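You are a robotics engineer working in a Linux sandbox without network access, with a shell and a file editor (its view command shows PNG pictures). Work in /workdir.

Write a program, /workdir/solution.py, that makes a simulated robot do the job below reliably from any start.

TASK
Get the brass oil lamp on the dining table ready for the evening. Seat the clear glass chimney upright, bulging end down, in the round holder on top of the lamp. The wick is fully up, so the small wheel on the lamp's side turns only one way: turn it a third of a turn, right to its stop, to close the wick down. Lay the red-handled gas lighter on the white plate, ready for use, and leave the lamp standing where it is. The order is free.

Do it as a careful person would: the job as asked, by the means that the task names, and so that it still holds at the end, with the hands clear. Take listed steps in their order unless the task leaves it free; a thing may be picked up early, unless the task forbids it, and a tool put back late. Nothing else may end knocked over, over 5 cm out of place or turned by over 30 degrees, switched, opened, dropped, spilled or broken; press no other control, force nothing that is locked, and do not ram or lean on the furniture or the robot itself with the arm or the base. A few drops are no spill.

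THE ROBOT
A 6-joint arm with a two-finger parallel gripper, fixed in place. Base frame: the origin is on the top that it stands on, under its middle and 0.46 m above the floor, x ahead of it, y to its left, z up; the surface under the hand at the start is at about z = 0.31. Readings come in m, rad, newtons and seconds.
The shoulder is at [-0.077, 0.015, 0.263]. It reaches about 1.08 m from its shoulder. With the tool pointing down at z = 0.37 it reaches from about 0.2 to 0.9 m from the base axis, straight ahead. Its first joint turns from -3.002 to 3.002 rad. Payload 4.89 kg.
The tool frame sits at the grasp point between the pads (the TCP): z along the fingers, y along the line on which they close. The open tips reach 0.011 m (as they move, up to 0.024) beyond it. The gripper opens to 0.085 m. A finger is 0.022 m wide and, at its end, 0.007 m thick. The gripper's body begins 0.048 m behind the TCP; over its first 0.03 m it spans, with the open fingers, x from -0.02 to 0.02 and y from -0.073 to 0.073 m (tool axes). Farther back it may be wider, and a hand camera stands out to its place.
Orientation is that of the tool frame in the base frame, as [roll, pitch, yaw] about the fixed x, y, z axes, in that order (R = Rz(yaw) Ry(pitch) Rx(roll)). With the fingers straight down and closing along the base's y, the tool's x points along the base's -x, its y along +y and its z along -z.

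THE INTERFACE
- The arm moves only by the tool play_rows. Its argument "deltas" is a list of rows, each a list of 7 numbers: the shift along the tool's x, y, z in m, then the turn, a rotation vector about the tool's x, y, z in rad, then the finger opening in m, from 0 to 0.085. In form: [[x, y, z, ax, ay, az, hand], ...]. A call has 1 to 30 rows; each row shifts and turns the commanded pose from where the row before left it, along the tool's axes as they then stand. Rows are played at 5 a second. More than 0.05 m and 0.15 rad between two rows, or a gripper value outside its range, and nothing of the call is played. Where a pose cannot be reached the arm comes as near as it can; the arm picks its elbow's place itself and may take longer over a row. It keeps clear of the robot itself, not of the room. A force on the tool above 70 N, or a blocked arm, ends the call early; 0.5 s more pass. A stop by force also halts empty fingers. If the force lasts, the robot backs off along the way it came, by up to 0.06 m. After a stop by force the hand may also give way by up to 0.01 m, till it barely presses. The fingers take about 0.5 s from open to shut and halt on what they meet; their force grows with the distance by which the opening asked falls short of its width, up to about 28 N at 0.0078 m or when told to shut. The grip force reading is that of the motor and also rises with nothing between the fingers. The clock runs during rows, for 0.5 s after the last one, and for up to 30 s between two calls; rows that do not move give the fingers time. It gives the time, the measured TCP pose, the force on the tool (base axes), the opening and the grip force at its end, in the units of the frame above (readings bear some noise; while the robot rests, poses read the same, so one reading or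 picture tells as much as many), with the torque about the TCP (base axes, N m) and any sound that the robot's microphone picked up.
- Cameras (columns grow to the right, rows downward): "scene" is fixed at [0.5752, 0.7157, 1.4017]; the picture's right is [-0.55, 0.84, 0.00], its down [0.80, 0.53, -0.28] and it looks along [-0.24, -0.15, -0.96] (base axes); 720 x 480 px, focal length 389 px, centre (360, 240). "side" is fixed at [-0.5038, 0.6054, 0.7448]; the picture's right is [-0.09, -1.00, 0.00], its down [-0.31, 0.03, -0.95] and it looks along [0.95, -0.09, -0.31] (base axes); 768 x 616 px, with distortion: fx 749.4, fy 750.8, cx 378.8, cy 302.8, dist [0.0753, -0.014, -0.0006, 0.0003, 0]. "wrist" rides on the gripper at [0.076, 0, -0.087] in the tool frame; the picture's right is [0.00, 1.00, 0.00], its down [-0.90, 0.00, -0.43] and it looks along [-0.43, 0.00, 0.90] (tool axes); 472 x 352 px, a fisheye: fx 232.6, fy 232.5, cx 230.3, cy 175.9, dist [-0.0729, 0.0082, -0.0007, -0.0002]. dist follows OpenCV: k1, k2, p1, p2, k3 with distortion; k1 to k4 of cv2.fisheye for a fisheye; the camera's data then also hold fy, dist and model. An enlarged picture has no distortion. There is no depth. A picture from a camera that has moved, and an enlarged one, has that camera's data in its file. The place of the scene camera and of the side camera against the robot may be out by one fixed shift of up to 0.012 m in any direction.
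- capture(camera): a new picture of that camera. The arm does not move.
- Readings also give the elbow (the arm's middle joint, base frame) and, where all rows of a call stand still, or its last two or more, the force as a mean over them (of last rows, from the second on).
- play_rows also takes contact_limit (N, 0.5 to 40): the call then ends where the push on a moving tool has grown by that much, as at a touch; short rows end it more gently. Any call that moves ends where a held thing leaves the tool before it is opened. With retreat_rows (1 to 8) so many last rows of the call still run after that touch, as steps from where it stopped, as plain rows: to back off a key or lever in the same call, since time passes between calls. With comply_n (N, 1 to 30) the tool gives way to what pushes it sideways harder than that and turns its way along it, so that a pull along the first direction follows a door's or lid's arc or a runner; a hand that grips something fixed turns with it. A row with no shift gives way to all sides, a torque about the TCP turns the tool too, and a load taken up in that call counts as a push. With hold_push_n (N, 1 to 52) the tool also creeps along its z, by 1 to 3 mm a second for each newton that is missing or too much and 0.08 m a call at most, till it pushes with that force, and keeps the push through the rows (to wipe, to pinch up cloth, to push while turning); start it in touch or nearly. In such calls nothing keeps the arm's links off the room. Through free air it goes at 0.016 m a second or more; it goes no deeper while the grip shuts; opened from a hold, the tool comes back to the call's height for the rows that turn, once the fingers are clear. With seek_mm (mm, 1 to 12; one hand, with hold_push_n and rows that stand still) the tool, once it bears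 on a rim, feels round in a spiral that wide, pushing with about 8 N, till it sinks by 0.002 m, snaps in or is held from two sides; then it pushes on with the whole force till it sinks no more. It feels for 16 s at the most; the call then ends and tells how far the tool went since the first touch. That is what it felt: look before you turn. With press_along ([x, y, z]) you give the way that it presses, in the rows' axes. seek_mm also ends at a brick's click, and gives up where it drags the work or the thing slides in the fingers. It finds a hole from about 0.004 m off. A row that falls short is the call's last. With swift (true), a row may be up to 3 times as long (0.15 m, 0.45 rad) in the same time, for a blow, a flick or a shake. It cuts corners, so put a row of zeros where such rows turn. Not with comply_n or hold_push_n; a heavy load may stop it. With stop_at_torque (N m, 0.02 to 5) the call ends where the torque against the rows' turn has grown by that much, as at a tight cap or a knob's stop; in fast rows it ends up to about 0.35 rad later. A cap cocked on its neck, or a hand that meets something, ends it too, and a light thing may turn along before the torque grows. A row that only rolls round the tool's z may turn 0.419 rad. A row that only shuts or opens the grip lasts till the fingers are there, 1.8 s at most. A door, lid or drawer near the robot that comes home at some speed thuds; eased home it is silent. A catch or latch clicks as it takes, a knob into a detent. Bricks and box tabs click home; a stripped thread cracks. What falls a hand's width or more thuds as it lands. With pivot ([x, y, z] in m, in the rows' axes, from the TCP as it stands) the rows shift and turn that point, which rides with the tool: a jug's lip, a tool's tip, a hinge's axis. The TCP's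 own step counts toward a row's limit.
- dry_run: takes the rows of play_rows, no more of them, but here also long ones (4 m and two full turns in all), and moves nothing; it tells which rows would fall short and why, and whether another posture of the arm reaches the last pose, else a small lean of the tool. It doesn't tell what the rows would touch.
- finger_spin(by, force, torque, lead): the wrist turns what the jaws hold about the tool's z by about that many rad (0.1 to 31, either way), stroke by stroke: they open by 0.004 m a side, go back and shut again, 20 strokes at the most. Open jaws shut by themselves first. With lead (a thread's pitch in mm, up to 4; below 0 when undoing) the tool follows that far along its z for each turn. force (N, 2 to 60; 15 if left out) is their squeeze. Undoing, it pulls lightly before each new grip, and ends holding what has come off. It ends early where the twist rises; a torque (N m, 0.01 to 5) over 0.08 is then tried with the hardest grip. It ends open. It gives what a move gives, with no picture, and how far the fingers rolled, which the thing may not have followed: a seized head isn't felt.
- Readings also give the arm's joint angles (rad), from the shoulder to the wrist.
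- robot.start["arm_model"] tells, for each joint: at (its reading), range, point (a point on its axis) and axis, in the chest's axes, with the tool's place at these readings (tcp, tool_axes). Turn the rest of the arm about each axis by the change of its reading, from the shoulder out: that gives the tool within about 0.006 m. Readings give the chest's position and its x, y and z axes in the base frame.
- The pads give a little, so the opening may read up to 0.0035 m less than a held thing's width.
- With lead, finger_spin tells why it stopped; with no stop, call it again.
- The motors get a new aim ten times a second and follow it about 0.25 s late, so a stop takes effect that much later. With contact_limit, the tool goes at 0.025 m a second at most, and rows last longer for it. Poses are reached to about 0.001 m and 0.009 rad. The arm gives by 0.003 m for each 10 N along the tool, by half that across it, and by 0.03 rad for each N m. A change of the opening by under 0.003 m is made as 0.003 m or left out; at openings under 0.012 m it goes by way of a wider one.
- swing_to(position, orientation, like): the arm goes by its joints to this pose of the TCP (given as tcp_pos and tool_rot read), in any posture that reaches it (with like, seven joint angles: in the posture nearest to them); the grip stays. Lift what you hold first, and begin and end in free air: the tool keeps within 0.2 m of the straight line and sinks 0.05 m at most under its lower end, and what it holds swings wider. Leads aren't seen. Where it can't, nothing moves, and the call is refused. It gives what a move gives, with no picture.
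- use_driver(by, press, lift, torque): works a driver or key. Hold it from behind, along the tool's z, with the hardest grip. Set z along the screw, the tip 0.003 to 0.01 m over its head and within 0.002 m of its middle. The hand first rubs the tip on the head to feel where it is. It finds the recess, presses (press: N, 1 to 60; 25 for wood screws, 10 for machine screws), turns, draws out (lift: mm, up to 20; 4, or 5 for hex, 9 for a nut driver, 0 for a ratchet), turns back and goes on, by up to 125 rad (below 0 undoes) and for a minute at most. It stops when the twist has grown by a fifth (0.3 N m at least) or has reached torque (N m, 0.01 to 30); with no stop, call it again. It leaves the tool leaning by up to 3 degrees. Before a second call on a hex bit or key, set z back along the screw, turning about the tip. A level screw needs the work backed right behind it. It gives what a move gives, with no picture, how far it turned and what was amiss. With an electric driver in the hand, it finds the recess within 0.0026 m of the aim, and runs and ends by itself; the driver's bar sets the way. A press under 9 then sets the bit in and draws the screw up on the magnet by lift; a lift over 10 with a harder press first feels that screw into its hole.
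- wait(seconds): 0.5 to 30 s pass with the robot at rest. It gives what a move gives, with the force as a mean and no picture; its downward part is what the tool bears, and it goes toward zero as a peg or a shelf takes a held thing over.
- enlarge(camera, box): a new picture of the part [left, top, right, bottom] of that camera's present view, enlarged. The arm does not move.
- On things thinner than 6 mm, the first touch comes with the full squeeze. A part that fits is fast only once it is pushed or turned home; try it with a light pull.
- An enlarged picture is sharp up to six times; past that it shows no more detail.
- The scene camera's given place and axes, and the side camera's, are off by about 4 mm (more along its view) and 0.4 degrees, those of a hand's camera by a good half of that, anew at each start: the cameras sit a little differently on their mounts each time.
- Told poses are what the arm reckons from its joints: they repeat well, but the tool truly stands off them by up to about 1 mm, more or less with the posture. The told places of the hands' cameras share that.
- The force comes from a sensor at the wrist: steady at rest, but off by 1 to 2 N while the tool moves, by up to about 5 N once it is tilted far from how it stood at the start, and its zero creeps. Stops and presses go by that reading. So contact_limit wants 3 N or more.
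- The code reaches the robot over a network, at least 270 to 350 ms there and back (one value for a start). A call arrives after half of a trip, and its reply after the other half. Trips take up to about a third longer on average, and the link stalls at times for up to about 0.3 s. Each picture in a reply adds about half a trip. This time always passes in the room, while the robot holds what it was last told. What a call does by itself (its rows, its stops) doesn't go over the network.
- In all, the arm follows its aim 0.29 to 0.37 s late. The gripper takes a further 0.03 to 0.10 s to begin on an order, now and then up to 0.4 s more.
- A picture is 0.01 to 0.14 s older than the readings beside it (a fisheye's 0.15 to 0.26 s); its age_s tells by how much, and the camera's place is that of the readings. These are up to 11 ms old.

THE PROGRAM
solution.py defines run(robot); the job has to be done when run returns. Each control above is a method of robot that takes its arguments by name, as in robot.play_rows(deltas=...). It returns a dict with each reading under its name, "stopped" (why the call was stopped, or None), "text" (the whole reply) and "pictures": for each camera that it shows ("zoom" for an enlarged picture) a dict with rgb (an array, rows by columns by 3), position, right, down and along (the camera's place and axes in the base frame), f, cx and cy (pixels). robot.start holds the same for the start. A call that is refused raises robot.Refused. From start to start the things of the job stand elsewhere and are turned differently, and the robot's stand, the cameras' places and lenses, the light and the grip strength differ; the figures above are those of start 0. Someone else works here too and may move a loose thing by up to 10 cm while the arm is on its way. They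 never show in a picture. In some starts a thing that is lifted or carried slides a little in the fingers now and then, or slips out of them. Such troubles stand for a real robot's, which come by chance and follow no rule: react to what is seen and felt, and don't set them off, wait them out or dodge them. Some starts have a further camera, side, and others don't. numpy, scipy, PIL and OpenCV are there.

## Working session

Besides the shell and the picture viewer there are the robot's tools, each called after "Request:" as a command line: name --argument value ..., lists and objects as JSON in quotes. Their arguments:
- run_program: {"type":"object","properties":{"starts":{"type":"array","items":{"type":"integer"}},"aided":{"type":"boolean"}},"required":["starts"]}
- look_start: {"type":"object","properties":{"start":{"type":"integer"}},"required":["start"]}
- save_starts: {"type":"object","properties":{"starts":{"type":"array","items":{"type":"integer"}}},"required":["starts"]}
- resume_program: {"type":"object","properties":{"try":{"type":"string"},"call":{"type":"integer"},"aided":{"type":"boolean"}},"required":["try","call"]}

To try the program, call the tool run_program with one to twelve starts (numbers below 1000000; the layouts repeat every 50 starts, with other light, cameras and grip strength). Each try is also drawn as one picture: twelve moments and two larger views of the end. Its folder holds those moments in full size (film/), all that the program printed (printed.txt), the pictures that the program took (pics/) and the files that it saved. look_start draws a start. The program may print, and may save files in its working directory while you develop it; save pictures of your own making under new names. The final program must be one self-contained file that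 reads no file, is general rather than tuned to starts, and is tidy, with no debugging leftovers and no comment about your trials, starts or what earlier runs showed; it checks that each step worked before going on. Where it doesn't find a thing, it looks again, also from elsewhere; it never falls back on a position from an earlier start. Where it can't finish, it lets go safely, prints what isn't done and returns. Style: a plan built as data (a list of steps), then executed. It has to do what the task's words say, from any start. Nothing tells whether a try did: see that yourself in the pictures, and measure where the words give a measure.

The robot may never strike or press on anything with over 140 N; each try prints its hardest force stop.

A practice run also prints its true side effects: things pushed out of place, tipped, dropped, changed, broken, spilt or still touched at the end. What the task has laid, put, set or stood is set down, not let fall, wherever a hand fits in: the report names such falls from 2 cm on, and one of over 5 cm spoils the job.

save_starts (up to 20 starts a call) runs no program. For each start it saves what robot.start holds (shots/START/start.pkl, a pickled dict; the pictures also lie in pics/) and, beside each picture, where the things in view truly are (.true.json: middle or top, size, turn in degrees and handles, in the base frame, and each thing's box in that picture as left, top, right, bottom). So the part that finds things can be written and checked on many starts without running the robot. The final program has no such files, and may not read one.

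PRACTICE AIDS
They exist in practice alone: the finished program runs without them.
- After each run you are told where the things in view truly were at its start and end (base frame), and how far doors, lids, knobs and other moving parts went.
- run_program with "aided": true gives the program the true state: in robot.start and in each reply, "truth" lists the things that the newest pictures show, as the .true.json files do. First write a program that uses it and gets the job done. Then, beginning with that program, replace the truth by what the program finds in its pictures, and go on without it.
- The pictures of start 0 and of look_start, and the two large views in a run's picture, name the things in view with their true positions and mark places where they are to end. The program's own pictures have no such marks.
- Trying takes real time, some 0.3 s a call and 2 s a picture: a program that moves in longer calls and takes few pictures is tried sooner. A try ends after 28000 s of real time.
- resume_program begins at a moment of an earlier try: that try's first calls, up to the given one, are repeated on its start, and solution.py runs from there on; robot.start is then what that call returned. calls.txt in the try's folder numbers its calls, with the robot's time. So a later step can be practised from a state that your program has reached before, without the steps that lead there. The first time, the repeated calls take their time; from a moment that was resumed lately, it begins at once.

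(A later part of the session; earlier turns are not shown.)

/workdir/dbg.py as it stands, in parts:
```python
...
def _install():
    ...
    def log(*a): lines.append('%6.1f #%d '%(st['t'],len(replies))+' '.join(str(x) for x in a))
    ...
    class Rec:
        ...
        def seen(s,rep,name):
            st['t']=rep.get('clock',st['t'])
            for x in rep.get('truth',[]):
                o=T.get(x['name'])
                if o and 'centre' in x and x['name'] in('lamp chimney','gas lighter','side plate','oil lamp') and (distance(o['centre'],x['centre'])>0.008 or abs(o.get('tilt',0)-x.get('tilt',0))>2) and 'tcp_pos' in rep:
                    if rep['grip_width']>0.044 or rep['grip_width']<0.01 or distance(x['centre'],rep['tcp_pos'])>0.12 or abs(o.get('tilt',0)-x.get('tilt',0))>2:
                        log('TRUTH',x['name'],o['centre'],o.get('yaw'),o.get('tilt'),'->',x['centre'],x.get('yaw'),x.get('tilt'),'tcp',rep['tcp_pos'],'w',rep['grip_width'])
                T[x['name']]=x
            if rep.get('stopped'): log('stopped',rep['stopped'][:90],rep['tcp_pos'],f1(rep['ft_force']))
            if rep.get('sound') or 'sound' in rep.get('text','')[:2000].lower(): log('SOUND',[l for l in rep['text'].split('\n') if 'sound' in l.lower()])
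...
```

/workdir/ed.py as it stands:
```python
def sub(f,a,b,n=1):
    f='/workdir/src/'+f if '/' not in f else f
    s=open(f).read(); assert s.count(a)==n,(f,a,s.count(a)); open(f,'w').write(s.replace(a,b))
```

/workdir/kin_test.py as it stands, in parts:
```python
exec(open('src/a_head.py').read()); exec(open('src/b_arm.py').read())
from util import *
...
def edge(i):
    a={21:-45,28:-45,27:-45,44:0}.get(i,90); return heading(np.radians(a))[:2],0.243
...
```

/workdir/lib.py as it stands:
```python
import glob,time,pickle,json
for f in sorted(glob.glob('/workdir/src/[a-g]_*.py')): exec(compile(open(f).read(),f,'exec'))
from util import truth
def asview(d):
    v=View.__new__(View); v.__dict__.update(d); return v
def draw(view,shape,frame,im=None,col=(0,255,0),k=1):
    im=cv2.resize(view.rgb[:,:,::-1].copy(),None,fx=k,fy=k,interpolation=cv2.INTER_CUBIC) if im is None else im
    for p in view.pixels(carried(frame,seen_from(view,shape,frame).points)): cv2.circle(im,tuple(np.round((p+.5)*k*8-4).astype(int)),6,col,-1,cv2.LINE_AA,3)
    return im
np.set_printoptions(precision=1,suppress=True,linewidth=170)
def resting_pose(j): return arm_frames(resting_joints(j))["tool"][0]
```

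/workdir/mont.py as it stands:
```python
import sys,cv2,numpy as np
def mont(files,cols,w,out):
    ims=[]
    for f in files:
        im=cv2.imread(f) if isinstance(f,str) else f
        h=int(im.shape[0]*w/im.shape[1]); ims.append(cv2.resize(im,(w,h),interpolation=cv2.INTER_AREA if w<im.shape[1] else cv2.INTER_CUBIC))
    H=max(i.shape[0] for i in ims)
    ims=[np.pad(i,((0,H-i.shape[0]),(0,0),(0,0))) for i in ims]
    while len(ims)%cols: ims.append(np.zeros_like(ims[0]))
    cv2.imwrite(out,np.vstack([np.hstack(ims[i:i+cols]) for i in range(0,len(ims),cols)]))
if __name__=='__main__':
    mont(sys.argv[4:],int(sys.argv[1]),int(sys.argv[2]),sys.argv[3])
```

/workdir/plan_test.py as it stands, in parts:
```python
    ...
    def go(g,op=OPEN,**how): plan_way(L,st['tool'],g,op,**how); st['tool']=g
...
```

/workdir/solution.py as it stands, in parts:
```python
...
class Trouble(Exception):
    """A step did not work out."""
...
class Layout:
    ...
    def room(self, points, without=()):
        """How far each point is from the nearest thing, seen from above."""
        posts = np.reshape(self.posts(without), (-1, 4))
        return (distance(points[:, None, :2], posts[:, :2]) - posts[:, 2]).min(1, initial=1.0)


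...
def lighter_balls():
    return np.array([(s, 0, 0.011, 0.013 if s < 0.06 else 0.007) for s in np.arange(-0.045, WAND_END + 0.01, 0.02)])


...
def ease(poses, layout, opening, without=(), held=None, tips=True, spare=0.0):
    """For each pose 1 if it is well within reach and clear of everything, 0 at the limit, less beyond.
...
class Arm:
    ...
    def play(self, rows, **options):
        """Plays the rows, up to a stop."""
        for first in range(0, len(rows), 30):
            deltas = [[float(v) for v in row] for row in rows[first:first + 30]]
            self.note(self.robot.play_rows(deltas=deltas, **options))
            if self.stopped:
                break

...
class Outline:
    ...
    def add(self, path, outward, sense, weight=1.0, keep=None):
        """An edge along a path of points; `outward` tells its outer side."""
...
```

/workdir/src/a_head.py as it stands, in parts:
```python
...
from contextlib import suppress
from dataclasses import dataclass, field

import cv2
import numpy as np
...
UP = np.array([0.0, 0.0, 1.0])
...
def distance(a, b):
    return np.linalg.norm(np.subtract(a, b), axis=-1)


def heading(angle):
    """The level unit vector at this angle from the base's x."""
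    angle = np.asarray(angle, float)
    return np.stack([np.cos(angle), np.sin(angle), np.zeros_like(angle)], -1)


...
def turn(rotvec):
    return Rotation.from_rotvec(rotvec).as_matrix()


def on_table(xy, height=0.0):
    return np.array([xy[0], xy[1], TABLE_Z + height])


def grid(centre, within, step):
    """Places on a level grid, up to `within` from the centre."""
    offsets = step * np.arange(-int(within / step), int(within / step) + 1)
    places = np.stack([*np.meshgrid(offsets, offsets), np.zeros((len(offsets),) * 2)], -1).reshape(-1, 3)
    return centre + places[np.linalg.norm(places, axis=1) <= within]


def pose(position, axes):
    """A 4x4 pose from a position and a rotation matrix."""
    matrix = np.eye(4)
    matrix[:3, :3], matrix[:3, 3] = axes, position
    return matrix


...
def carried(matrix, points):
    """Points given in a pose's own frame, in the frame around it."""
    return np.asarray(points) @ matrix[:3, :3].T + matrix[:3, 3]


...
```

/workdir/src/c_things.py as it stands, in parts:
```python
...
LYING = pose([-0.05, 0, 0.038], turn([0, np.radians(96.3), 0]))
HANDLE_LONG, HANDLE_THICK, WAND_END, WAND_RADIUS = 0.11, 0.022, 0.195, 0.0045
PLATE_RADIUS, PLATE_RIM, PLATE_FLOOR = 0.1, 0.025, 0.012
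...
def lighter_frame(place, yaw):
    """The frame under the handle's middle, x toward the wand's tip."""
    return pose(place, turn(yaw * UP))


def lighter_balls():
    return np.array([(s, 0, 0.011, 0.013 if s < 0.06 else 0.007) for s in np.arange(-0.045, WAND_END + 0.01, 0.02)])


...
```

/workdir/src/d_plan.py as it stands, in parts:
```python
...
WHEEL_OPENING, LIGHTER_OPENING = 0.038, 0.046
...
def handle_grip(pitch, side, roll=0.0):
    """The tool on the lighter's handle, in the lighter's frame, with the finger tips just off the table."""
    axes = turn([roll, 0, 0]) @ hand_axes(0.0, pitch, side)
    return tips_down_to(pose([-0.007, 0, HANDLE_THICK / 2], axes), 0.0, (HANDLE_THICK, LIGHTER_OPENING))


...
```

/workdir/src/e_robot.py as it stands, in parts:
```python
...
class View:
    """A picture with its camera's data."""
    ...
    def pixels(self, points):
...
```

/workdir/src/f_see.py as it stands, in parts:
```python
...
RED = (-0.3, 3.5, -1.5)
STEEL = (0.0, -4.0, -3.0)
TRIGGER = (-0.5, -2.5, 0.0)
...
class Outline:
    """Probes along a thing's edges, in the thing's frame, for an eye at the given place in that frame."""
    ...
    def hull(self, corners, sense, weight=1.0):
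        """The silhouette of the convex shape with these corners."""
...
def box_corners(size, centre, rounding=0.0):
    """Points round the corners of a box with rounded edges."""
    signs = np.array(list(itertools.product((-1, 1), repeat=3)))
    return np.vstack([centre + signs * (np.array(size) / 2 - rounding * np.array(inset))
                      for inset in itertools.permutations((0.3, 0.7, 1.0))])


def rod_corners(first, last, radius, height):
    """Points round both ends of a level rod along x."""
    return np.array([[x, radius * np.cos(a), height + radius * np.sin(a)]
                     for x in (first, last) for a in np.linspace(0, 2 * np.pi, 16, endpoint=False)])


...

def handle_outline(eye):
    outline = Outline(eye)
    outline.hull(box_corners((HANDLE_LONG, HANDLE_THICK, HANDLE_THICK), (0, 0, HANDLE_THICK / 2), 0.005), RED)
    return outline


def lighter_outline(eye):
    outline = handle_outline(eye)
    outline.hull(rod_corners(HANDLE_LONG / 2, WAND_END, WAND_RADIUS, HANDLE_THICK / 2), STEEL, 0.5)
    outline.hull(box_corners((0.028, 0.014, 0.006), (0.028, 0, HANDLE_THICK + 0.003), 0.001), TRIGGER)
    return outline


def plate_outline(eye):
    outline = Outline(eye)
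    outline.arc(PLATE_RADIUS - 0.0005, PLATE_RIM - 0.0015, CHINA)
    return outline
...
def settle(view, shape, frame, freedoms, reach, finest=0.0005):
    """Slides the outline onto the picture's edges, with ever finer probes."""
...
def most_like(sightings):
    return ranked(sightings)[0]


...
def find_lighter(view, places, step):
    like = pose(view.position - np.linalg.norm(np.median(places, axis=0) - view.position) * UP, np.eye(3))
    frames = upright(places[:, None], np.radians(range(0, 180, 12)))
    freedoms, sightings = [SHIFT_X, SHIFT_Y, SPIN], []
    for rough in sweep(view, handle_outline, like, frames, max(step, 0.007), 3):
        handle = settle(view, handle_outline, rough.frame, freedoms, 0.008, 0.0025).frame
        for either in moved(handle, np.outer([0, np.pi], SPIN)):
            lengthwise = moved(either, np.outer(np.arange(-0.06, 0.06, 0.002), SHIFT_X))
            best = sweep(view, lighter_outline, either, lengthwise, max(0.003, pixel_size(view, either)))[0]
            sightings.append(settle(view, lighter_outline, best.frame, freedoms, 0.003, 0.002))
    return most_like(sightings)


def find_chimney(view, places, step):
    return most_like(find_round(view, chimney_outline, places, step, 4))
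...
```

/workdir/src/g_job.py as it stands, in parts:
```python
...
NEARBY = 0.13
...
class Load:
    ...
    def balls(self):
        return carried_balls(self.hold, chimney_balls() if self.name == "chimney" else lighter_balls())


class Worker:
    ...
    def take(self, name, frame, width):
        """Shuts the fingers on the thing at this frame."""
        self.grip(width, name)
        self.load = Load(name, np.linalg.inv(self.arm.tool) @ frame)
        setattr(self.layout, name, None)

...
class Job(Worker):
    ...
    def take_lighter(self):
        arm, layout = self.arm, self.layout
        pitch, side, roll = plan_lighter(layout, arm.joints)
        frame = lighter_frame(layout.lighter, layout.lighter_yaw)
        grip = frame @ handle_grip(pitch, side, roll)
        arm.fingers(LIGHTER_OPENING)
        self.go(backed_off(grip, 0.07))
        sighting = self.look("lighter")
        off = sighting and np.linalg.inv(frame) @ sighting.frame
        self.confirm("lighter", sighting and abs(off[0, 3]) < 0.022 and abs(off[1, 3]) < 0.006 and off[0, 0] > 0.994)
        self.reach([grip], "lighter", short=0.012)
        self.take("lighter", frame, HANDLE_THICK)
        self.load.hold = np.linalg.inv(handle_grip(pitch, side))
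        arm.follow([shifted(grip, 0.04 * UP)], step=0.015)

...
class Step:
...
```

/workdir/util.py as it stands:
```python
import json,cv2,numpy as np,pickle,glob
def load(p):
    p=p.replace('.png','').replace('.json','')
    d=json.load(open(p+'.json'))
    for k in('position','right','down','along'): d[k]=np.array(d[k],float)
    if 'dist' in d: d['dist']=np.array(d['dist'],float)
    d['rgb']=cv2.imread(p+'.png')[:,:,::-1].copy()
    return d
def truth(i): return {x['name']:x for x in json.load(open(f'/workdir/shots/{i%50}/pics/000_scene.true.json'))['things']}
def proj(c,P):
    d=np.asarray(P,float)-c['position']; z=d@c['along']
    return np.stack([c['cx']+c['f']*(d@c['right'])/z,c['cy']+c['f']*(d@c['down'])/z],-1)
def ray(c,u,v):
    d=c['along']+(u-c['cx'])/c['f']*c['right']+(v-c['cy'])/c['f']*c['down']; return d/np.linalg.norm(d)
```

Request:
run_program --starts '[44,11,7,27]' --aided true

```text
start 44: the program ran to its end; ended at 301 s after 145 calls; force stops 0; side effects: none; picture: runs/019_start44/film.png
truly, at the start (base frame, m): lamp chimney middle [0.568, 0.277, 0.4], turned 125.0 degrees; oil lamp gallery top [0.504, 0.463, 0.404], turned -129.0 degrees; wick wheel middle [0.465, 0.414, 0.408], turned to 120.0 degrees (shut 0.0, open 120.0); gas lighter middle [0.761, 0.447, 0.324], turned -94.0 degrees; side plate middle [0.435, 0.783, 0.322], turned 96.0 degrees; oil lamp middle [0.504, 0.463, 0.363], turned -129.0 degrees
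truly, at the end (base frame, m): lamp chimney middle [0.506, 0.463, 0.495], turned 145.0 degrees; oil lamp gallery top [0.504, 0.463, 0.404], turned -129.0 degrees; wick wheel middle [0.465, 0.414, 0.408], turned to 120.0 degrees (shut 0.0, open 120.0); gas lighter middle [0.446, 0.763, 0.342], turned -60.0 degrees; side plate middle [0.435, 0.783, 0.322], turned 96.0 degrees; oil lamp middle [0.504, 0.463, 0.363], turned -129.0 degrees
truly, parts that move: wick wheel turns from 0 (shut) to 120 (open) degrees: 120 at the start, 120 to 120 on the way, 120 at the end; lighter trigger slides from 0 (shut) to 6 (open) mm: -0 at the start, -0 to -0 on the way, -0 at the end
Trouble in 'lay the lighter on the plate': aborted on purpose
belief of lamp shifted by [ 0.01  -0.059  0.   ]
Trouble in 'seat the chimney in the holder': the lamp isn't seen where it was
The lamp is ready.

start 11: the program ran to its end; ended at 300 s after 151 calls; force stops 0; side effects: none; picture: runs/019_start11/film.png
truly, at the start (base frame, m): lamp chimney middle [0.767, 0.731, 0.4], turned 77.0 degrees; oil lamp gallery top [0.478, 0.588, 0.404], turned -27.0 degrees; wick wheel middle [0.534, 0.56, 0.408], turned to 120.0 degrees (shut 0.0, open 120.0); gas lighter middle [0.477, 0.783, 0.324], turned 7.0 degrees; side plate middle [0.126, 0.568, 0.322], turned 148.0 degrees
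truly, at the end (base frame, m): lamp chimney middle [0.479, 0.588, 0.495], turned 87.0 degrees; oil lamp gallery top [0.478, 0.588, 0.404], turned -27.0 degrees; wick wheel middle [0.534, 0.56, 0.408], turned to 120.0 degrees (shut 0.0, open 120.0); gas lighter middle [0.147, 0.552, 0.342], turned -40.0 degrees; side plate middle [0.126, 0.568, 0.322], turned 148.0 degrees; lighter trigger middle [0.116, 0.577, 0.363], slid to -0.0 (shut 0.0, open 0.006)
truly, parts that move: wick wheel turns from 0 (shut) to 120 (open) degrees: 120 at the start, 120 to 120 on the way, 120 at the end; lighter trigger slides from 0 (shut) to 6 (open) mm: -0 at the start, -0 to -0 on the way, -0 at the end
Trouble in 'lay the lighter on the plate': aborted on purpose
belief of lamp shifted by [ 0.01  -0.059  0.   ]
Trouble in 'seat the chimney in the holder': the lamp isn't seen where it was
The lamp is ready.

start 7: the program ran to its end; ended at 268 s after 131 calls; force stops 0; side effects: none; picture: runs/019_start7/film.png
truly, at the start (base frame, m): lamp chimney middle [0.593, 0.685, 0.4], turned 178.0 degrees; oil lamp gallery top [0.479, 0.524, 0.404], turned -159.0 degrees; wick wheel middle [0.421, 0.501, 0.408], turned to 120.0 degrees (shut 0.0, open 120.0); gas lighter middle [0.425, 0.82, 0.324], turned 0.0 degrees; side plate middle [0.216, 0.5, 0.322], turned -99.0 degrees; oil lamp middle [0.479, 0.524, 0.363], turned -159.0 degrees
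truly, at the end (base frame, m): lamp chimney middle [0.478, 0.524, 0.495], turned 176.0 degrees; oil lamp gallery top [0.479, 0.524, 0.404], turned -159.0 degrees; wick wheel middle [0.421, 0.501, 0.408], turned to 120.0 degrees (shut 0.0, open 120.0); gas lighter middle [0.241, 0.496, 0.342], turned -10.0 degrees; side plate middle [0.216, 0.5, 0.322], turned -99.0 degrees; lighter trigger middle [0.201, 0.503, 0.363], slid to -0.0 (shut 0.0, open 0.006); oil lamp middle [0.479, 0.524, 0.363], turned -159.0 degrees
truly, parts that move: wick wheel turns from 0 (shut) to 120 (open) degrees: 120 at the start, 120 to 120 on the way, 120 at the end; lighter trigger slides from 0 (shut) to 6 (open) mm: -0 at the start, -0 to -0 on the way, -0 at the end
Trouble in 'lay the lighter on the plate': aborted on purpose
belief of lamp shifted by [-0.03  -0.052  0.   ]
Trouble in 'seat the chimney in the holder': the lamp isn't seen where it was
The lamp is ready.

start 27: the program ran to its end; ended at 465 s after 229 calls; force stops 0; side effects: lighter was dropped, not set down; gas lighter was let fall 7 cm into its place; picture: runs/019_start27/film.png
truly, at the start (base frame, m): lamp chimney middle [0.54, -0.16, 0.4], turned 64.0 degrees; oil lamp gallery top [0.839, -0.033, 0.404], turned -167.0 degrees; wick wheel middle [0.778, -0.046, 0.408], turned to 120.0 degrees (shut 0.0, open 120.0); gas lighter middle [0.876, -0.214, 0.324], turned -132.0 degrees; side plate middle [0.914, 0.247, 0.322], turned -66.0 degrees; oil lamp middle [0.839, -0.033, 0.363], turned -167.0 degrees
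truly, at the end (base frame, m): lamp chimney middle [0.838, -0.033, 0.495], turned 96.0 degrees; oil lamp gallery top [0.839, -0.033, 0.404], turned -167.0 degrees; wick wheel middle [0.778, -0.046, 0.408], turned to 120.0 degrees (shut 0.0, open 120.0); gas lighter middle [0.756, 0.136, 0.321], turned -105.0 degrees; side plate middle [0.914, 0.247, 0.322], turned -66.0 degrees
truly, parts that move: wick wheel turns from 0 (shut) to 120 (open) degrees: 120 at the start, 120 to 120 on the way, 120 at the end; lighter trigger slides from 0 (shut) to 6 (open) mm: -0 at the start, -0 to -0 on the way, -0 at the end
Trouble in 'lay the lighter on the plate': aborted on purpose
Trouble in 'lay the lighter on the plate': the arm was stopped: stopped in row 6: the held thing left the tool; the commanded pose is now the measured one
Trouble in 'lay the lighter on the plate': the lighter isn't seen where it was
Trouble in 'lay the lighter on the plate': the fingers did not close on the lighter
Trouble in 'seat the chimney in the holder': the arm was stopped: stopped in row 7: the held thing left the tool; the commanded pose is now the measured one
belief of lamp shifted by [-0.01   0.059  0.   ]
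Trouble in 'seat the chimney in the holder': the lamp isn't seen where it was
Trouble in 'lay the lighter on the plate': the fingers did not close on the lighter
Trouble in 'lay the lighter on the plate': the lighter isn't seen where it was
Trouble in 'lay the lighter on the plate': the fingers did not close on the lighter
Trouble in 'lay the lighter on the plate': the fingers did not close on the lighter
Not done: lay the lighter on the plate
```

```bash
cd /workdir && grep -n "lighter" runs/019_start27/log.txt | cut -c1-190 | sed -n 1,62p
```

```text
4:   9.3 #5 spot wrist lighter 0.35 [ 924.3 -159.5  310. ] err [1.5 2.5]
5:  27.1 #9 spot wrist lighter 0.41 [ 923.1 -160.4  310. ] err [0.3 1.5]
12:  56.3 #27 == lay the lighter on the plate 7
14:  71.8 #32 spot wrist lighter 0.39 [ 923.2 -161.8  310. ] err [0.4 0.2]
17:  71.8 #37 plan_lighter [-30.  -57.3   0. ]
18:  81.5 #40 spot wrist lighter 0.39 [ 922.6 -161.9  310. ] err [-0.2  0.1]
19:  88.5 #42 grip lighter 0.022
20:  97.0 #45 PRINT Trouble in 'lay the lighter on the plate': aborted on purpose
21: 101.9 #47 TRUTH gas lighter [0.898, 0.229, 0.438] -130.0 0 -> [0.689, 0.124, 0.43] -100.0 4 tcp [0.7012, 0.1904, 0.4493] w 0.022
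23: 114.7 #51 TRUTH gas lighter [0.689, 0.122, 0.323] -100.0 3 -> [0.689, 0.123, 0.324] -100.0 0 tcp [0.7014, 0.1888, 0.3418] w 0.0461
24: 117.2 #52 == lay the lighter on the plate 7
26: 127.3 #57 spot wrist lighter 0.44 [700.9 192.  310. ] err [-0.3  0.1]
28: 127.3 #59 plan_lighter [ 10.  -57.3   0. ]
29: 134.9 #62 spot wrist lighter 0.35 [700.7 187.  310. ] err [-0.5 -5. ]
30: 142.4 #64 grip lighter 0.022
31: 146.3 #66 TRUTH gas lighter [0.688, 0.123, 0.364] -100.0 1 -> [0.762, 0.134, 0.321] -110.0 90 tcp [0.7138, 0.2042, 0.4765] w 0.0
33: 146.3 #66 PRINT Trouble in 'lay the lighter on the plate': the arm was stopped: stopped in row 6: the held thing left the tool; the commanded pose is now the measured one
34: 152.6 #69 == lay the lighter on the plate 7
36: 162.8 #74 spot wrist lighter 0.35 [783.7 201.8 310. ] err [-2.3  2. ]
37: 166.2 #76 spot wrist lighter 0.33 [783.4 201.8 310. ] err [-2.6  2.1]
39: 166.2 #78 plan_lighter [-30.  -57.3   0. ]
40: 173.0 #81 spot wrist lighter NONE
41: 173.0 #81 PRINT Trouble in 'lay the lighter on the plate': the lighter isn't seen where it was
42: 178.3 #83 == lay the lighter on the plate 7
44: 187.1 #88 spot wrist lighter 0.33 [783.7 201.8 310. ] err [-2.3  2. ]
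46: 187.1 #90 plan_lighter [-30.  -57.3   0. ]
47: 193.6 #93 spot wrist lighter NONE
48: 200.8 #95 PRINT Trouble in 'lay the lighter on the plate': the fingers did not close on the lighter
84: 341.4 #165 == lay the lighter on the plate 7
86: 351.9 #170 spot wrist lighter 0.33 [780.2 203.1 310. ] err [-2.6  1.9]
88: 351.9 #172 plan_lighter [-30.  -57.3   0. ]
89: 358.9 #175 spot wrist lighter NONE
90: 366.1 #177 PRINT Trouble in 'lay the lighter on the plate': the fingers did not close on the lighter
91: 372.1 #180 == lay the lighter on the plate 7
93: 381.1 #185 spot wrist lighter 0.32 [777.5 203.6 310. ] err [-3.2  2.1]
95: 381.1 #187 plan_lighter [-30.  -57.3   0. ]
96: 387.6 #190 spot wrist lighter NONE
97: 387.6 #190 PRINT Trouble in 'lay the lighter on the plate': the lighter isn't seen where it was
98: 393.0 #192 == lay the lighter on the plate 7
100: 401.9 #197 spot wrist lighter 0.33 [777.3 203.9 310. ] err [-3.3  2.3]
102: 401.9 #199 plan_lighter [-30.  -57.3   0. ]
103: 408.6 #202 spot wrist lighter NONE
104: 417.1 #205 PRINT Trouble in 'lay the lighter on the plate': the fingers did not close on the lighter
105: 423.2 #208 == lay the lighter on the plate 7
107: 433.5 #214 spot wrist lighter 0.32 [774.4 204.9 310. ] err [-2.9  1.6]
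109: 433.5 #216 plan_lighter [-30.  -57.3   0. ]
110: 441.1 #220 spot wrist lighter NONE
111: 448.6 #222 PRINT Trouble in 'lay the lighter on the plate': the fingers did not close on the lighter
115: 465.1 #229 PRINT Not done: lay the lighter on the plate
```

View /workdir/runs/019_start27/film.png

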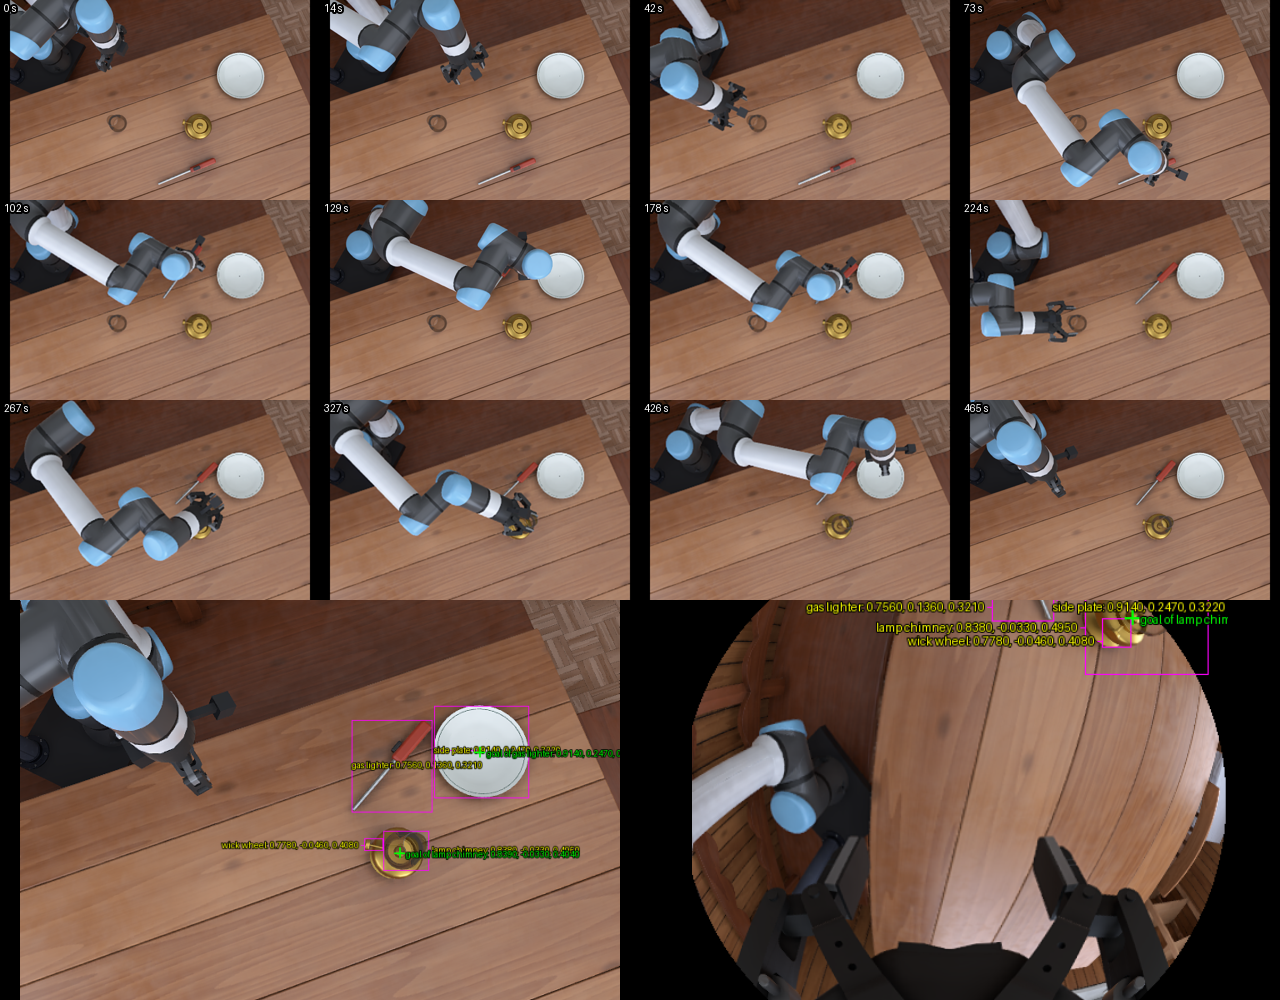

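```bash
cd /workdir && python3 - <<'E'
import pickle
from lib import *
from mont import mont
R=pickle.load(open('runs/019_start27/replies.pkl','rb'))
for i in (63,64,65,92,93,94,95,175,176,204,221):
    n,k,r=R[i]; print(i+1,n,r.get('tcp_pos'),r.get('grip_width'),r.get('ft_force'),(r.get('stopped') or '')[:60])
print([x for x in R[92][2]['truth'] if 'lighter' in x['name']])
print([x for x in truth(27).values() if 'lighter' in x['name']])
print(json.dumps(R[65][2]['text'])[:900])
ims=[]
fs=sorted(glob.glob('runs/019_start27/pics/*_wrist.json'))
for f in fs:
    d=json.load(open(f)); d['rgb']=cv2.imread(f[:-5]+'.png')[:,:,::-1]; v=View(d)
    for c in (np.array([0.77,0.17,0.32]),):
        p=v.pixels(c); n=int(f[-14:-11])
        if distance(v.position,c)<0.33 and 70<n<135 and distance(p,v.centre)<150:
            im=cv2.getRectSubPix(v.rgb[:,:,::-1].copy(),(260,260),tuple(float(x) for x in p)); im=cv2.resize(im,(520,520),interpolation=cv2.INTER_CUBIC)
            cv2.putText(im,str(n),(5,25),0,0.9,(0,255,255),2); ims.append(im)
mont(ims[:6],3,520,'m.png')
E
```

```text
64 play_rows [0.7023, 0.2016, 0.3377] 0.022 [0.0, -0.7, 0.3] 
65 play_rows [0.7023, 0.2017, 0.3773] 0.022 [-0.7, -0.7, -1.3] 
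66 play_rows [0.7138, 0.2042, 0.4765] 0.0 [-0.5, 0.2, 0.2] stopped in row 6: the held thing left the tool; the commande
93 capture None None None 
94 play_rows [0.7828, 0.1998, 0.3375] 0.0461 [0.8, 0.5, -1.9] 
95 play_rows [0.7827, 0.1996, 0.3377] 0.0281 [0.7, 0.1, -1.6] 
96 wait [0.7828, 0.1996, 0.3377] 0.0281 [1.1, 0.0, -1.8] 
176 play_rows [0.7799, 0.201, 0.3372] 0.0464 [1.4, 0.2, -2.4] 
177 play_rows [0.7801, 0.2009, 0.3376] 0.0284 [2.1, 0.0, -2.4] 
205 play_rows [0.7767, 0.2014, 0.3377] 0.0281 [1.2, 1.0, -2.3] 
222 play_rows [0.7737, 0.2018, 0.3376] 0.0281 [1.7, 0.0, -0.4] 
[{'name': 'gas lighter', 'centre': [0.762, 0.134, 0.321], 'size': [0.25, 0.022, 0.028], 'yaw': -110.0, 'tilt': 90, 'foot_top_z': [0.31, 0.332]}, {'name': 'lighter trigger', 'centre': [0.758, 0.179, 0.321], 'handles': [[0.754, 0.181, 0.321]], 'moves': 'slides', 'axis': [0.94, -0.35, 0.0], 'now': -0.0, 'shut_open': [0.0, 0.006]}]
[{'name': 'gas lighter', 'centre': [0.876, -0.214, 0.324], 'size': [0.25, 0.022, 0.028], 'yaw': -132.0, 'tilt': 0, 'foot_top_z': [0.31, 0.338], 'box': [355, 379, 494, 444]}]
"clock: 146.3\ntcp_pos: [0.7138, 0.2042, 0.4765]\ntool_rot: [-3.128, 0.162, 1.503]\nft_force: [-0.5, 0.2, 0.2]\ntorque: [-0.04, -0.08, 0.0]\ngrip_width: 0.0\nfinger_force: 19.0\njoint angles: [0.161, 0.511, 0.0, 0.836, 1.297, 1.724, 1.805]\nelbow: [0.264, 0.0399, 0.634]\njoints allow a turn about the tool's z of: [1.222, -4.712]\nchest position: [-0.0001, -0.0002, 0.2631]\nchest axes: [[1.0, 0.0001, 0.0], [-0.0001, 1.0, 0.0], [0.0, 0.0, 1.0]]\nheard: click\nstopped in row 6: the held thing left the tool; the commanded pose is now the measured one"
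```

View /workdir/m.png

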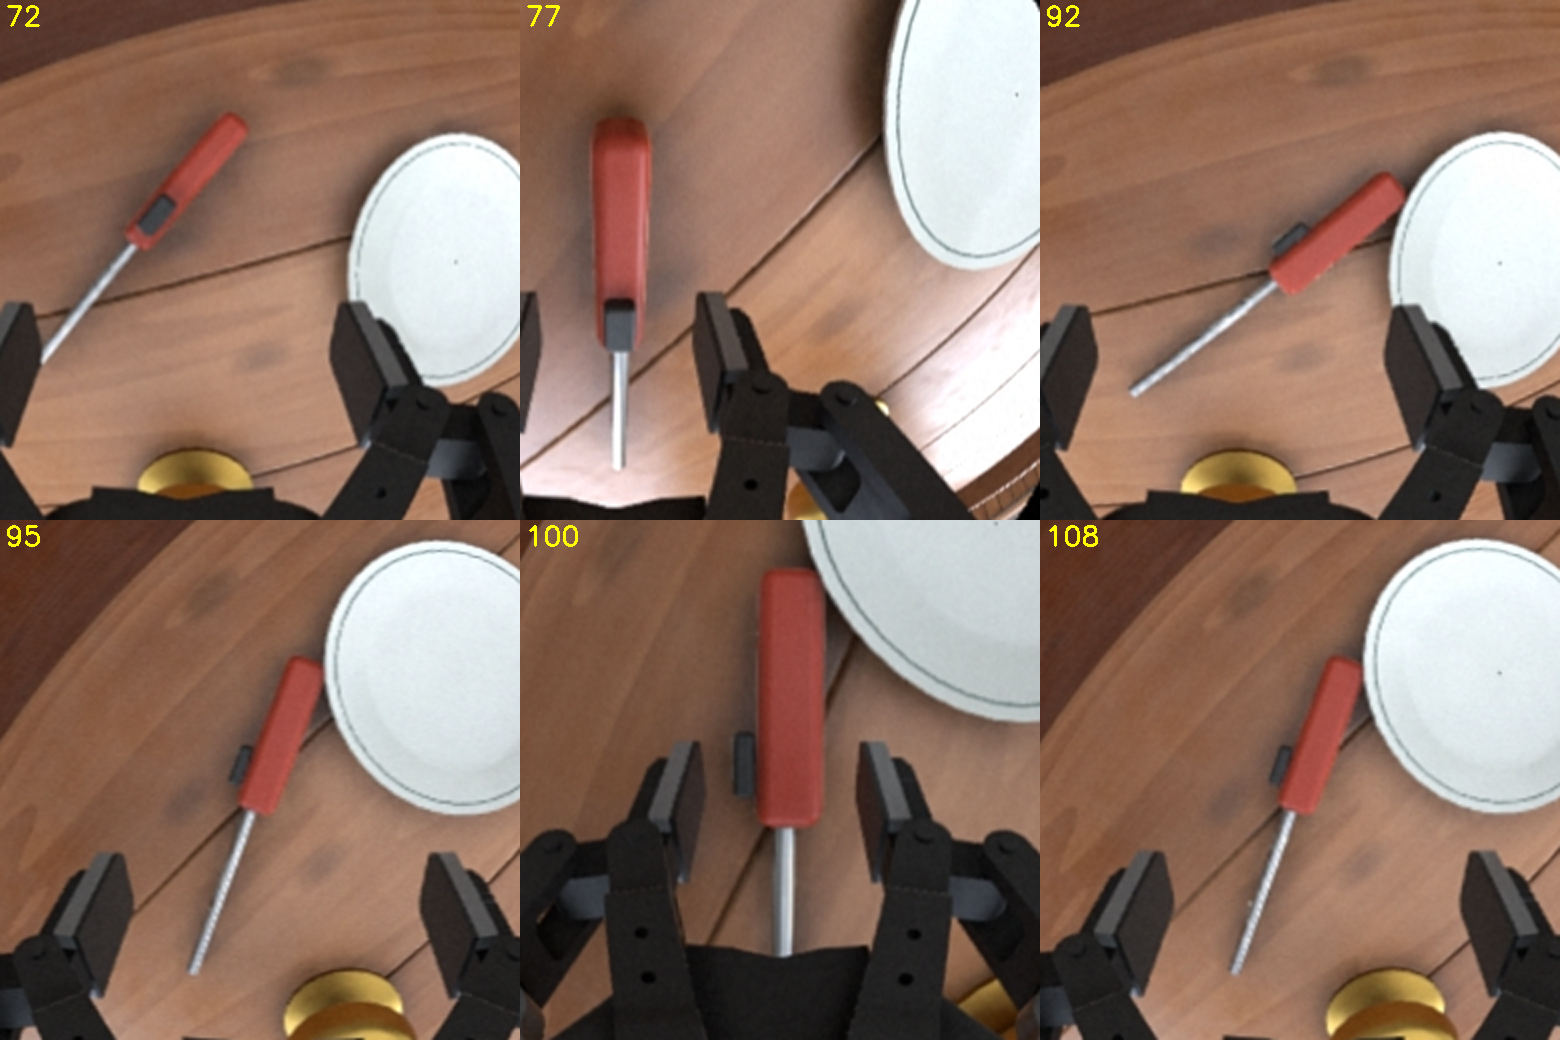

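```bash
cd /workdir && cat > ltest.py <<'E'
from lib import *
import sys,os
def build():
    S=[]
    for run in sorted(glob.glob('runs/017_*'))[::2]+['runs/019_start27','runs/012_start23','runs/015_start25']:
        R=pickle.load(open(run+'/replies.pkl','rb')); T={}; byp={}; w=0.085
        for n,k,r in R:
            w=r.get('grip_width',w)
            for x in r.get('truth',[]): T[x['name']]=x
            if n=='capture' and 'wrist' in r['pictures'] and 'gas lighter' in [x['name'] for x in r['truth']]: byp[tuple(np.round(r['pictures']['wrist']['position'],4))]=(dict(T['gas lighter']),w)
        cal=[l for l in open(run+'/log.txt') if ' cal ' in l][0]; import re
        err=np.array([float(x) for x in re.findall(r'-?\d+\.?\d*',cal.split('cal')[1])][:3])/1000
        for f in sorted(glob.glob(run+'/pics/*_wrist.json')):
            d=json.load(open(f)); key=tuple(np.round(d['position'],4))
            if key not in byp: continue
            l,w=byp.pop(key); d['rgb']=cv2.imread(f[:-5]+'.png')[:,:,::-1]; v=View(d)
            ax=v.axes@np.linalg.inv(np.array([[0,1,0],[-0.9028,0,-0.43],[-0.43,0,0.9028]]).T); v.position=v.position+ax@err
            yaw=np.radians(l['yaw']); p=np.array(l['centre'])-0.07*heading(yaw)
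            if w>0.04 and distance(v.position,p)<0.36 and distance(v.pixels(p),v.centre)<110: S.append((f,v.__dict__,p,yaw,l['tilt']))
    pickle.dump(S,open('/tmp/lset.pkl','wb'))
if not os.path.exists('/tmp/lset.pkl'): build()
import collections
G=collections.defaultdict(list); t0=time.time(); S=pickle.load(open('/tmp/lset.pkl','rb'))
for f,v,p,yaw,tilt in S:
    v=asview(v); z=0.012 if p[2]>0.335 else 0
    s=find_lighter(v,grid(on_table(p,z)+[0.004,-0.003,0],NEARBY,0.008),0.008); off=np.linalg.inv(lighter_frame(on_table(p,z),yaw))@s.frame
    G[('side' if tilt>45 else 'plate' if z else 'table','close' if distance(v.position,p)<0.25 else 'far')].append([100*s.score,abs(1000*off[0,3]),abs(1000*off[1,3]),abs(np.degrees(np.arctan2(off[1,0],off[0,0])))])
for k in sorted(G): A=np.array(G[k]); print(k,len(A),'min',A.min(0)[0].round(),'med',np.median(A,0),'max',A.max(0))
print((time.time()-t0)/len(S))
E
python3 ltest.py
```

```text
('plate', 'close') 1 min 40.0 med [39.8 11.6  0.3  0.2] max [39.8 11.6  0.3  0.2]
('plate', 'far') 26 min 33.0 med [44.1  1.   0.8  0.2] max [45.3  7.3  7.6  0.7]
('side', 'close') 6 min 25.0 med [25.5  0.9  2.6  1. ] max [25.8  1.2  3.4  1.6]
('side', 'far') 13 min 29.0 med [32.2  1.2  3.1  0.7] max [35.3  2.7  3.9  1.6]
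('table', 'close') 13 min 34.0 med [39.6  0.9  1.   0.3] max [44.   5.   2.1  0.8]
('table', 'far') 21 min 39.0 med [47.5  0.7  1.7  0.1] max [48.8  4.2  2.8  0.7]
0.46722087562084197
```

```bash
cd /workdir && cp -r src /tmp/src_before_lighter && python3 - <<'E'
from ed import sub
sub('c_things.py','HANDLE_LONG, HANDLE_THICK, WAND_END, WAND_RADIUS = 0.11, 0.022, 0.195, 0.0045',
 'HANDLE_LONG, HANDLE_WIDE, HANDLE_TALL, WAND_END, WAND_RADIUS = 0.11, 0.022, 0.028, 0.195, 0.0045')
sub('f_see.py','''def handle_outline(eye):
    outline = Outline(eye)
    outline.hull(box_corners((HANDLE_LONG, HANDLE_THICK, HANDLE_THICK), (0, 0, HANDLE_THICK / 2), 0.005), RED)
    return outline


def lighter_outline(eye):
    outline = handle_outline(eye)
    outline.hull(rod_corners(HANDLE_LONG / 2, WAND_END, WAND_RADIUS, HANDLE_THICK / 2), STEEL, 0.5)
    outline.hull(box_corners((0.028, 0.014, 0.006), (0.028, 0, HANDLE_THICK + 0.003), 0.001), TRIGGER)
    return outline
''','''def handle_outline(eye):
    outline = Outline(eye)
    outline.hull(box_corners((HANDLE_LONG, HANDLE_WIDE, HANDLE_TALL), HANDLE_TALL / 2 * UP, 0.005), RED)
    return outline


def lighter_outline(eye, side=0):
    """The lighter with its trigger on top (side 0), or to its right (1) or left (-1)."""
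    outline = Outline(eye)
    axis = pose((HANDLE_WIDE if side else HANDLE_TALL) / 2 * UP, turn([side * np.pi / 2, 0, 0]))
    for corners, sense, weight in ((box_corners((HANDLE_LONG, HANDLE_WIDE, HANDLE_TALL), 0.0, 0.005), RED, 1.0),
                                   (rod_corners(HANDLE_LONG / 2, WAND_END, WAND_RADIUS, 0.0), STEEL, 0.5),
                                   (box_corners((0.026, 0.014, 0.007), (0.028, 0, 0.0175), 0.001), TRIGGER, 1.0)):
        outline.hull(carried(axis, corners), sense, weight)
    return outline
''')
sub('f_see.py','''            sightings.append(settle(view, lighter_outline, best.frame, freedoms, 0.003, 0.002))
    return most_like(sightings)
''','''            sightings.append(settle(view, lighter_outline, best.frame, freedoms, 0.003, 0.002))
    frame = most_like(sightings).frame
    return most_like(settle(view, partial(lighter_outline, side=side), frame, freedoms, 0.003, 0.002)
                     for side in (0, 1, -1))
''')
sub('a_head.py','from dataclasses import dataclass, field\n','from dataclasses import dataclass, field\nfrom functools import partial\n')
sub('d_plan.py','pose([-0.007, 0, HANDLE_THICK / 2], axes), 0.0, (HANDLE_THICK, LIGHTER_OPENING))','pose([-0.013, 0, HANDLE_WIDE / 2], axes), 0.0, (HANDLE_WIDE, LIGHTER_OPENING))')
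sub('d_plan.py','"""The tool on the lighter\'s handle, in the lighter\'s frame, with the finger tips just off the table."""','"""The tool on the lighter\'s handle behind its trigger, in the lighter\'s frame, the tips just off the table."""')
sub('g_job.py','self.take("lighter", frame, HANDLE_THICK)','self.take("lighter", frame, (HANDLE_WIDE + HANDLE_TALL) / 2)')
sub('c_things.py','(s, 0, 0.011, 0.013 if s < 0.06 else 0.007)','(s, 0, 0.013, 0.015 if s < 0.06 else 0.008)')
E
python3 ltest.py; grep -n HANDLE_THICK src/*.py
```

```text
('plate', 'close') 1 min 42.0 med [42.4  3.6  0.2  0.2] max [42.4  3.6  0.2  0.2]
('plate', 'far') 26 min 35.0 med [45.4  0.9  0.8  0.2] max [46.3  4.6  5.   1. ]
('side', 'close') 6 min 45.0 med [45.3  1.   0.4  0.7] max [45.5  1.1  0.7  1.2]
('side', 'far') 13 min 45.0 med [50.4  0.8  0.8  0.5] max [51.1  1.9  1.3  1. ]
('table', 'close') 13 min 38.0 med [42.5  0.4  0.7  0.4] max [48.1  1.1  1.4  1. ]
('table', 'far') 21 min 41.0 med [48.6  0.5  0.8  0.2] max [50.6  2.1  2.3  0.7]
0.5649344116449356
```

```bash
cd /workdir && python3 - <<'E'
from ed import sub
sub('g_job.py','abs(off[0, 3]) < 0.022 and','abs(off[0, 3]) < 0.012 and')
E
cat > drop.py <<'E'


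# ---- development: drop the lighter near the plate
def _drop(job, k, done=set()):
    if k in done: return
    done.add(k)
    arm, layout = job.arm, job.layout
    rng = np.random.default_rng(int(abs(layout.lamp[0])*1e4)+k)
    grip = np.linalg.inv(job.load.hold)
    for _ in range(300):
        yaw = rng.uniform(-np.pi, np.pi); at = layout.plate + rng.uniform(0.03, 0.16)*heading(rng.uniform(-np.pi, np.pi))
        frame = lighter_frame(at + rng.uniform(0.08, 0.13)*UP, yaw) @ pose([0, 0, 0], turn([rng.uniform(-0.5, 0.5), rng.uniform(-0.1, 0.2), 0]))
        pts = carried(frame, lighter_balls()[:, :3])
        if (pts[:, :2] @ layout.edge[0] - layout.edge[1]).min() > 0.1 and pts[:, 0].min() > 0.0 and layout.room(pts, ['plate']).min() > 0.05 and ease(np.array([frame @ grip]), layout, 0.04, held=job.load.balls())[0] > 0.9: break
    job.go(frame @ grip)
    print('dropping at', distance(at, layout.plate).round(3), 'from the plate')
    arm.play([[0, 0, 0, 0, 0, 0, 0.06]] * 4); arm.play([[0, 0, 0, 0, 0, 0, 0.0]] * 3)
    raise Trouble('dropped on purpose')
_s = PLAN[3]
PLAN = PLAN[:2] + [Step(f'lighter {k}', _s.actions[:-1] + [(_drop, k)] + _s.actions[-1:] + [(_s.check,)]) for k in range(4)]
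ROUNDS = 1
E
cat src/[a-g]_*.py drop.py dbg.py > solution.py; python3 -c "import solution"; python3 plan_test.py
```

```text
11 [(0.58, 'chimney', 'the chimney', '')]
19 [(0.57, 'lighter', 'the lighter', '')]
1.0616082572937011
```

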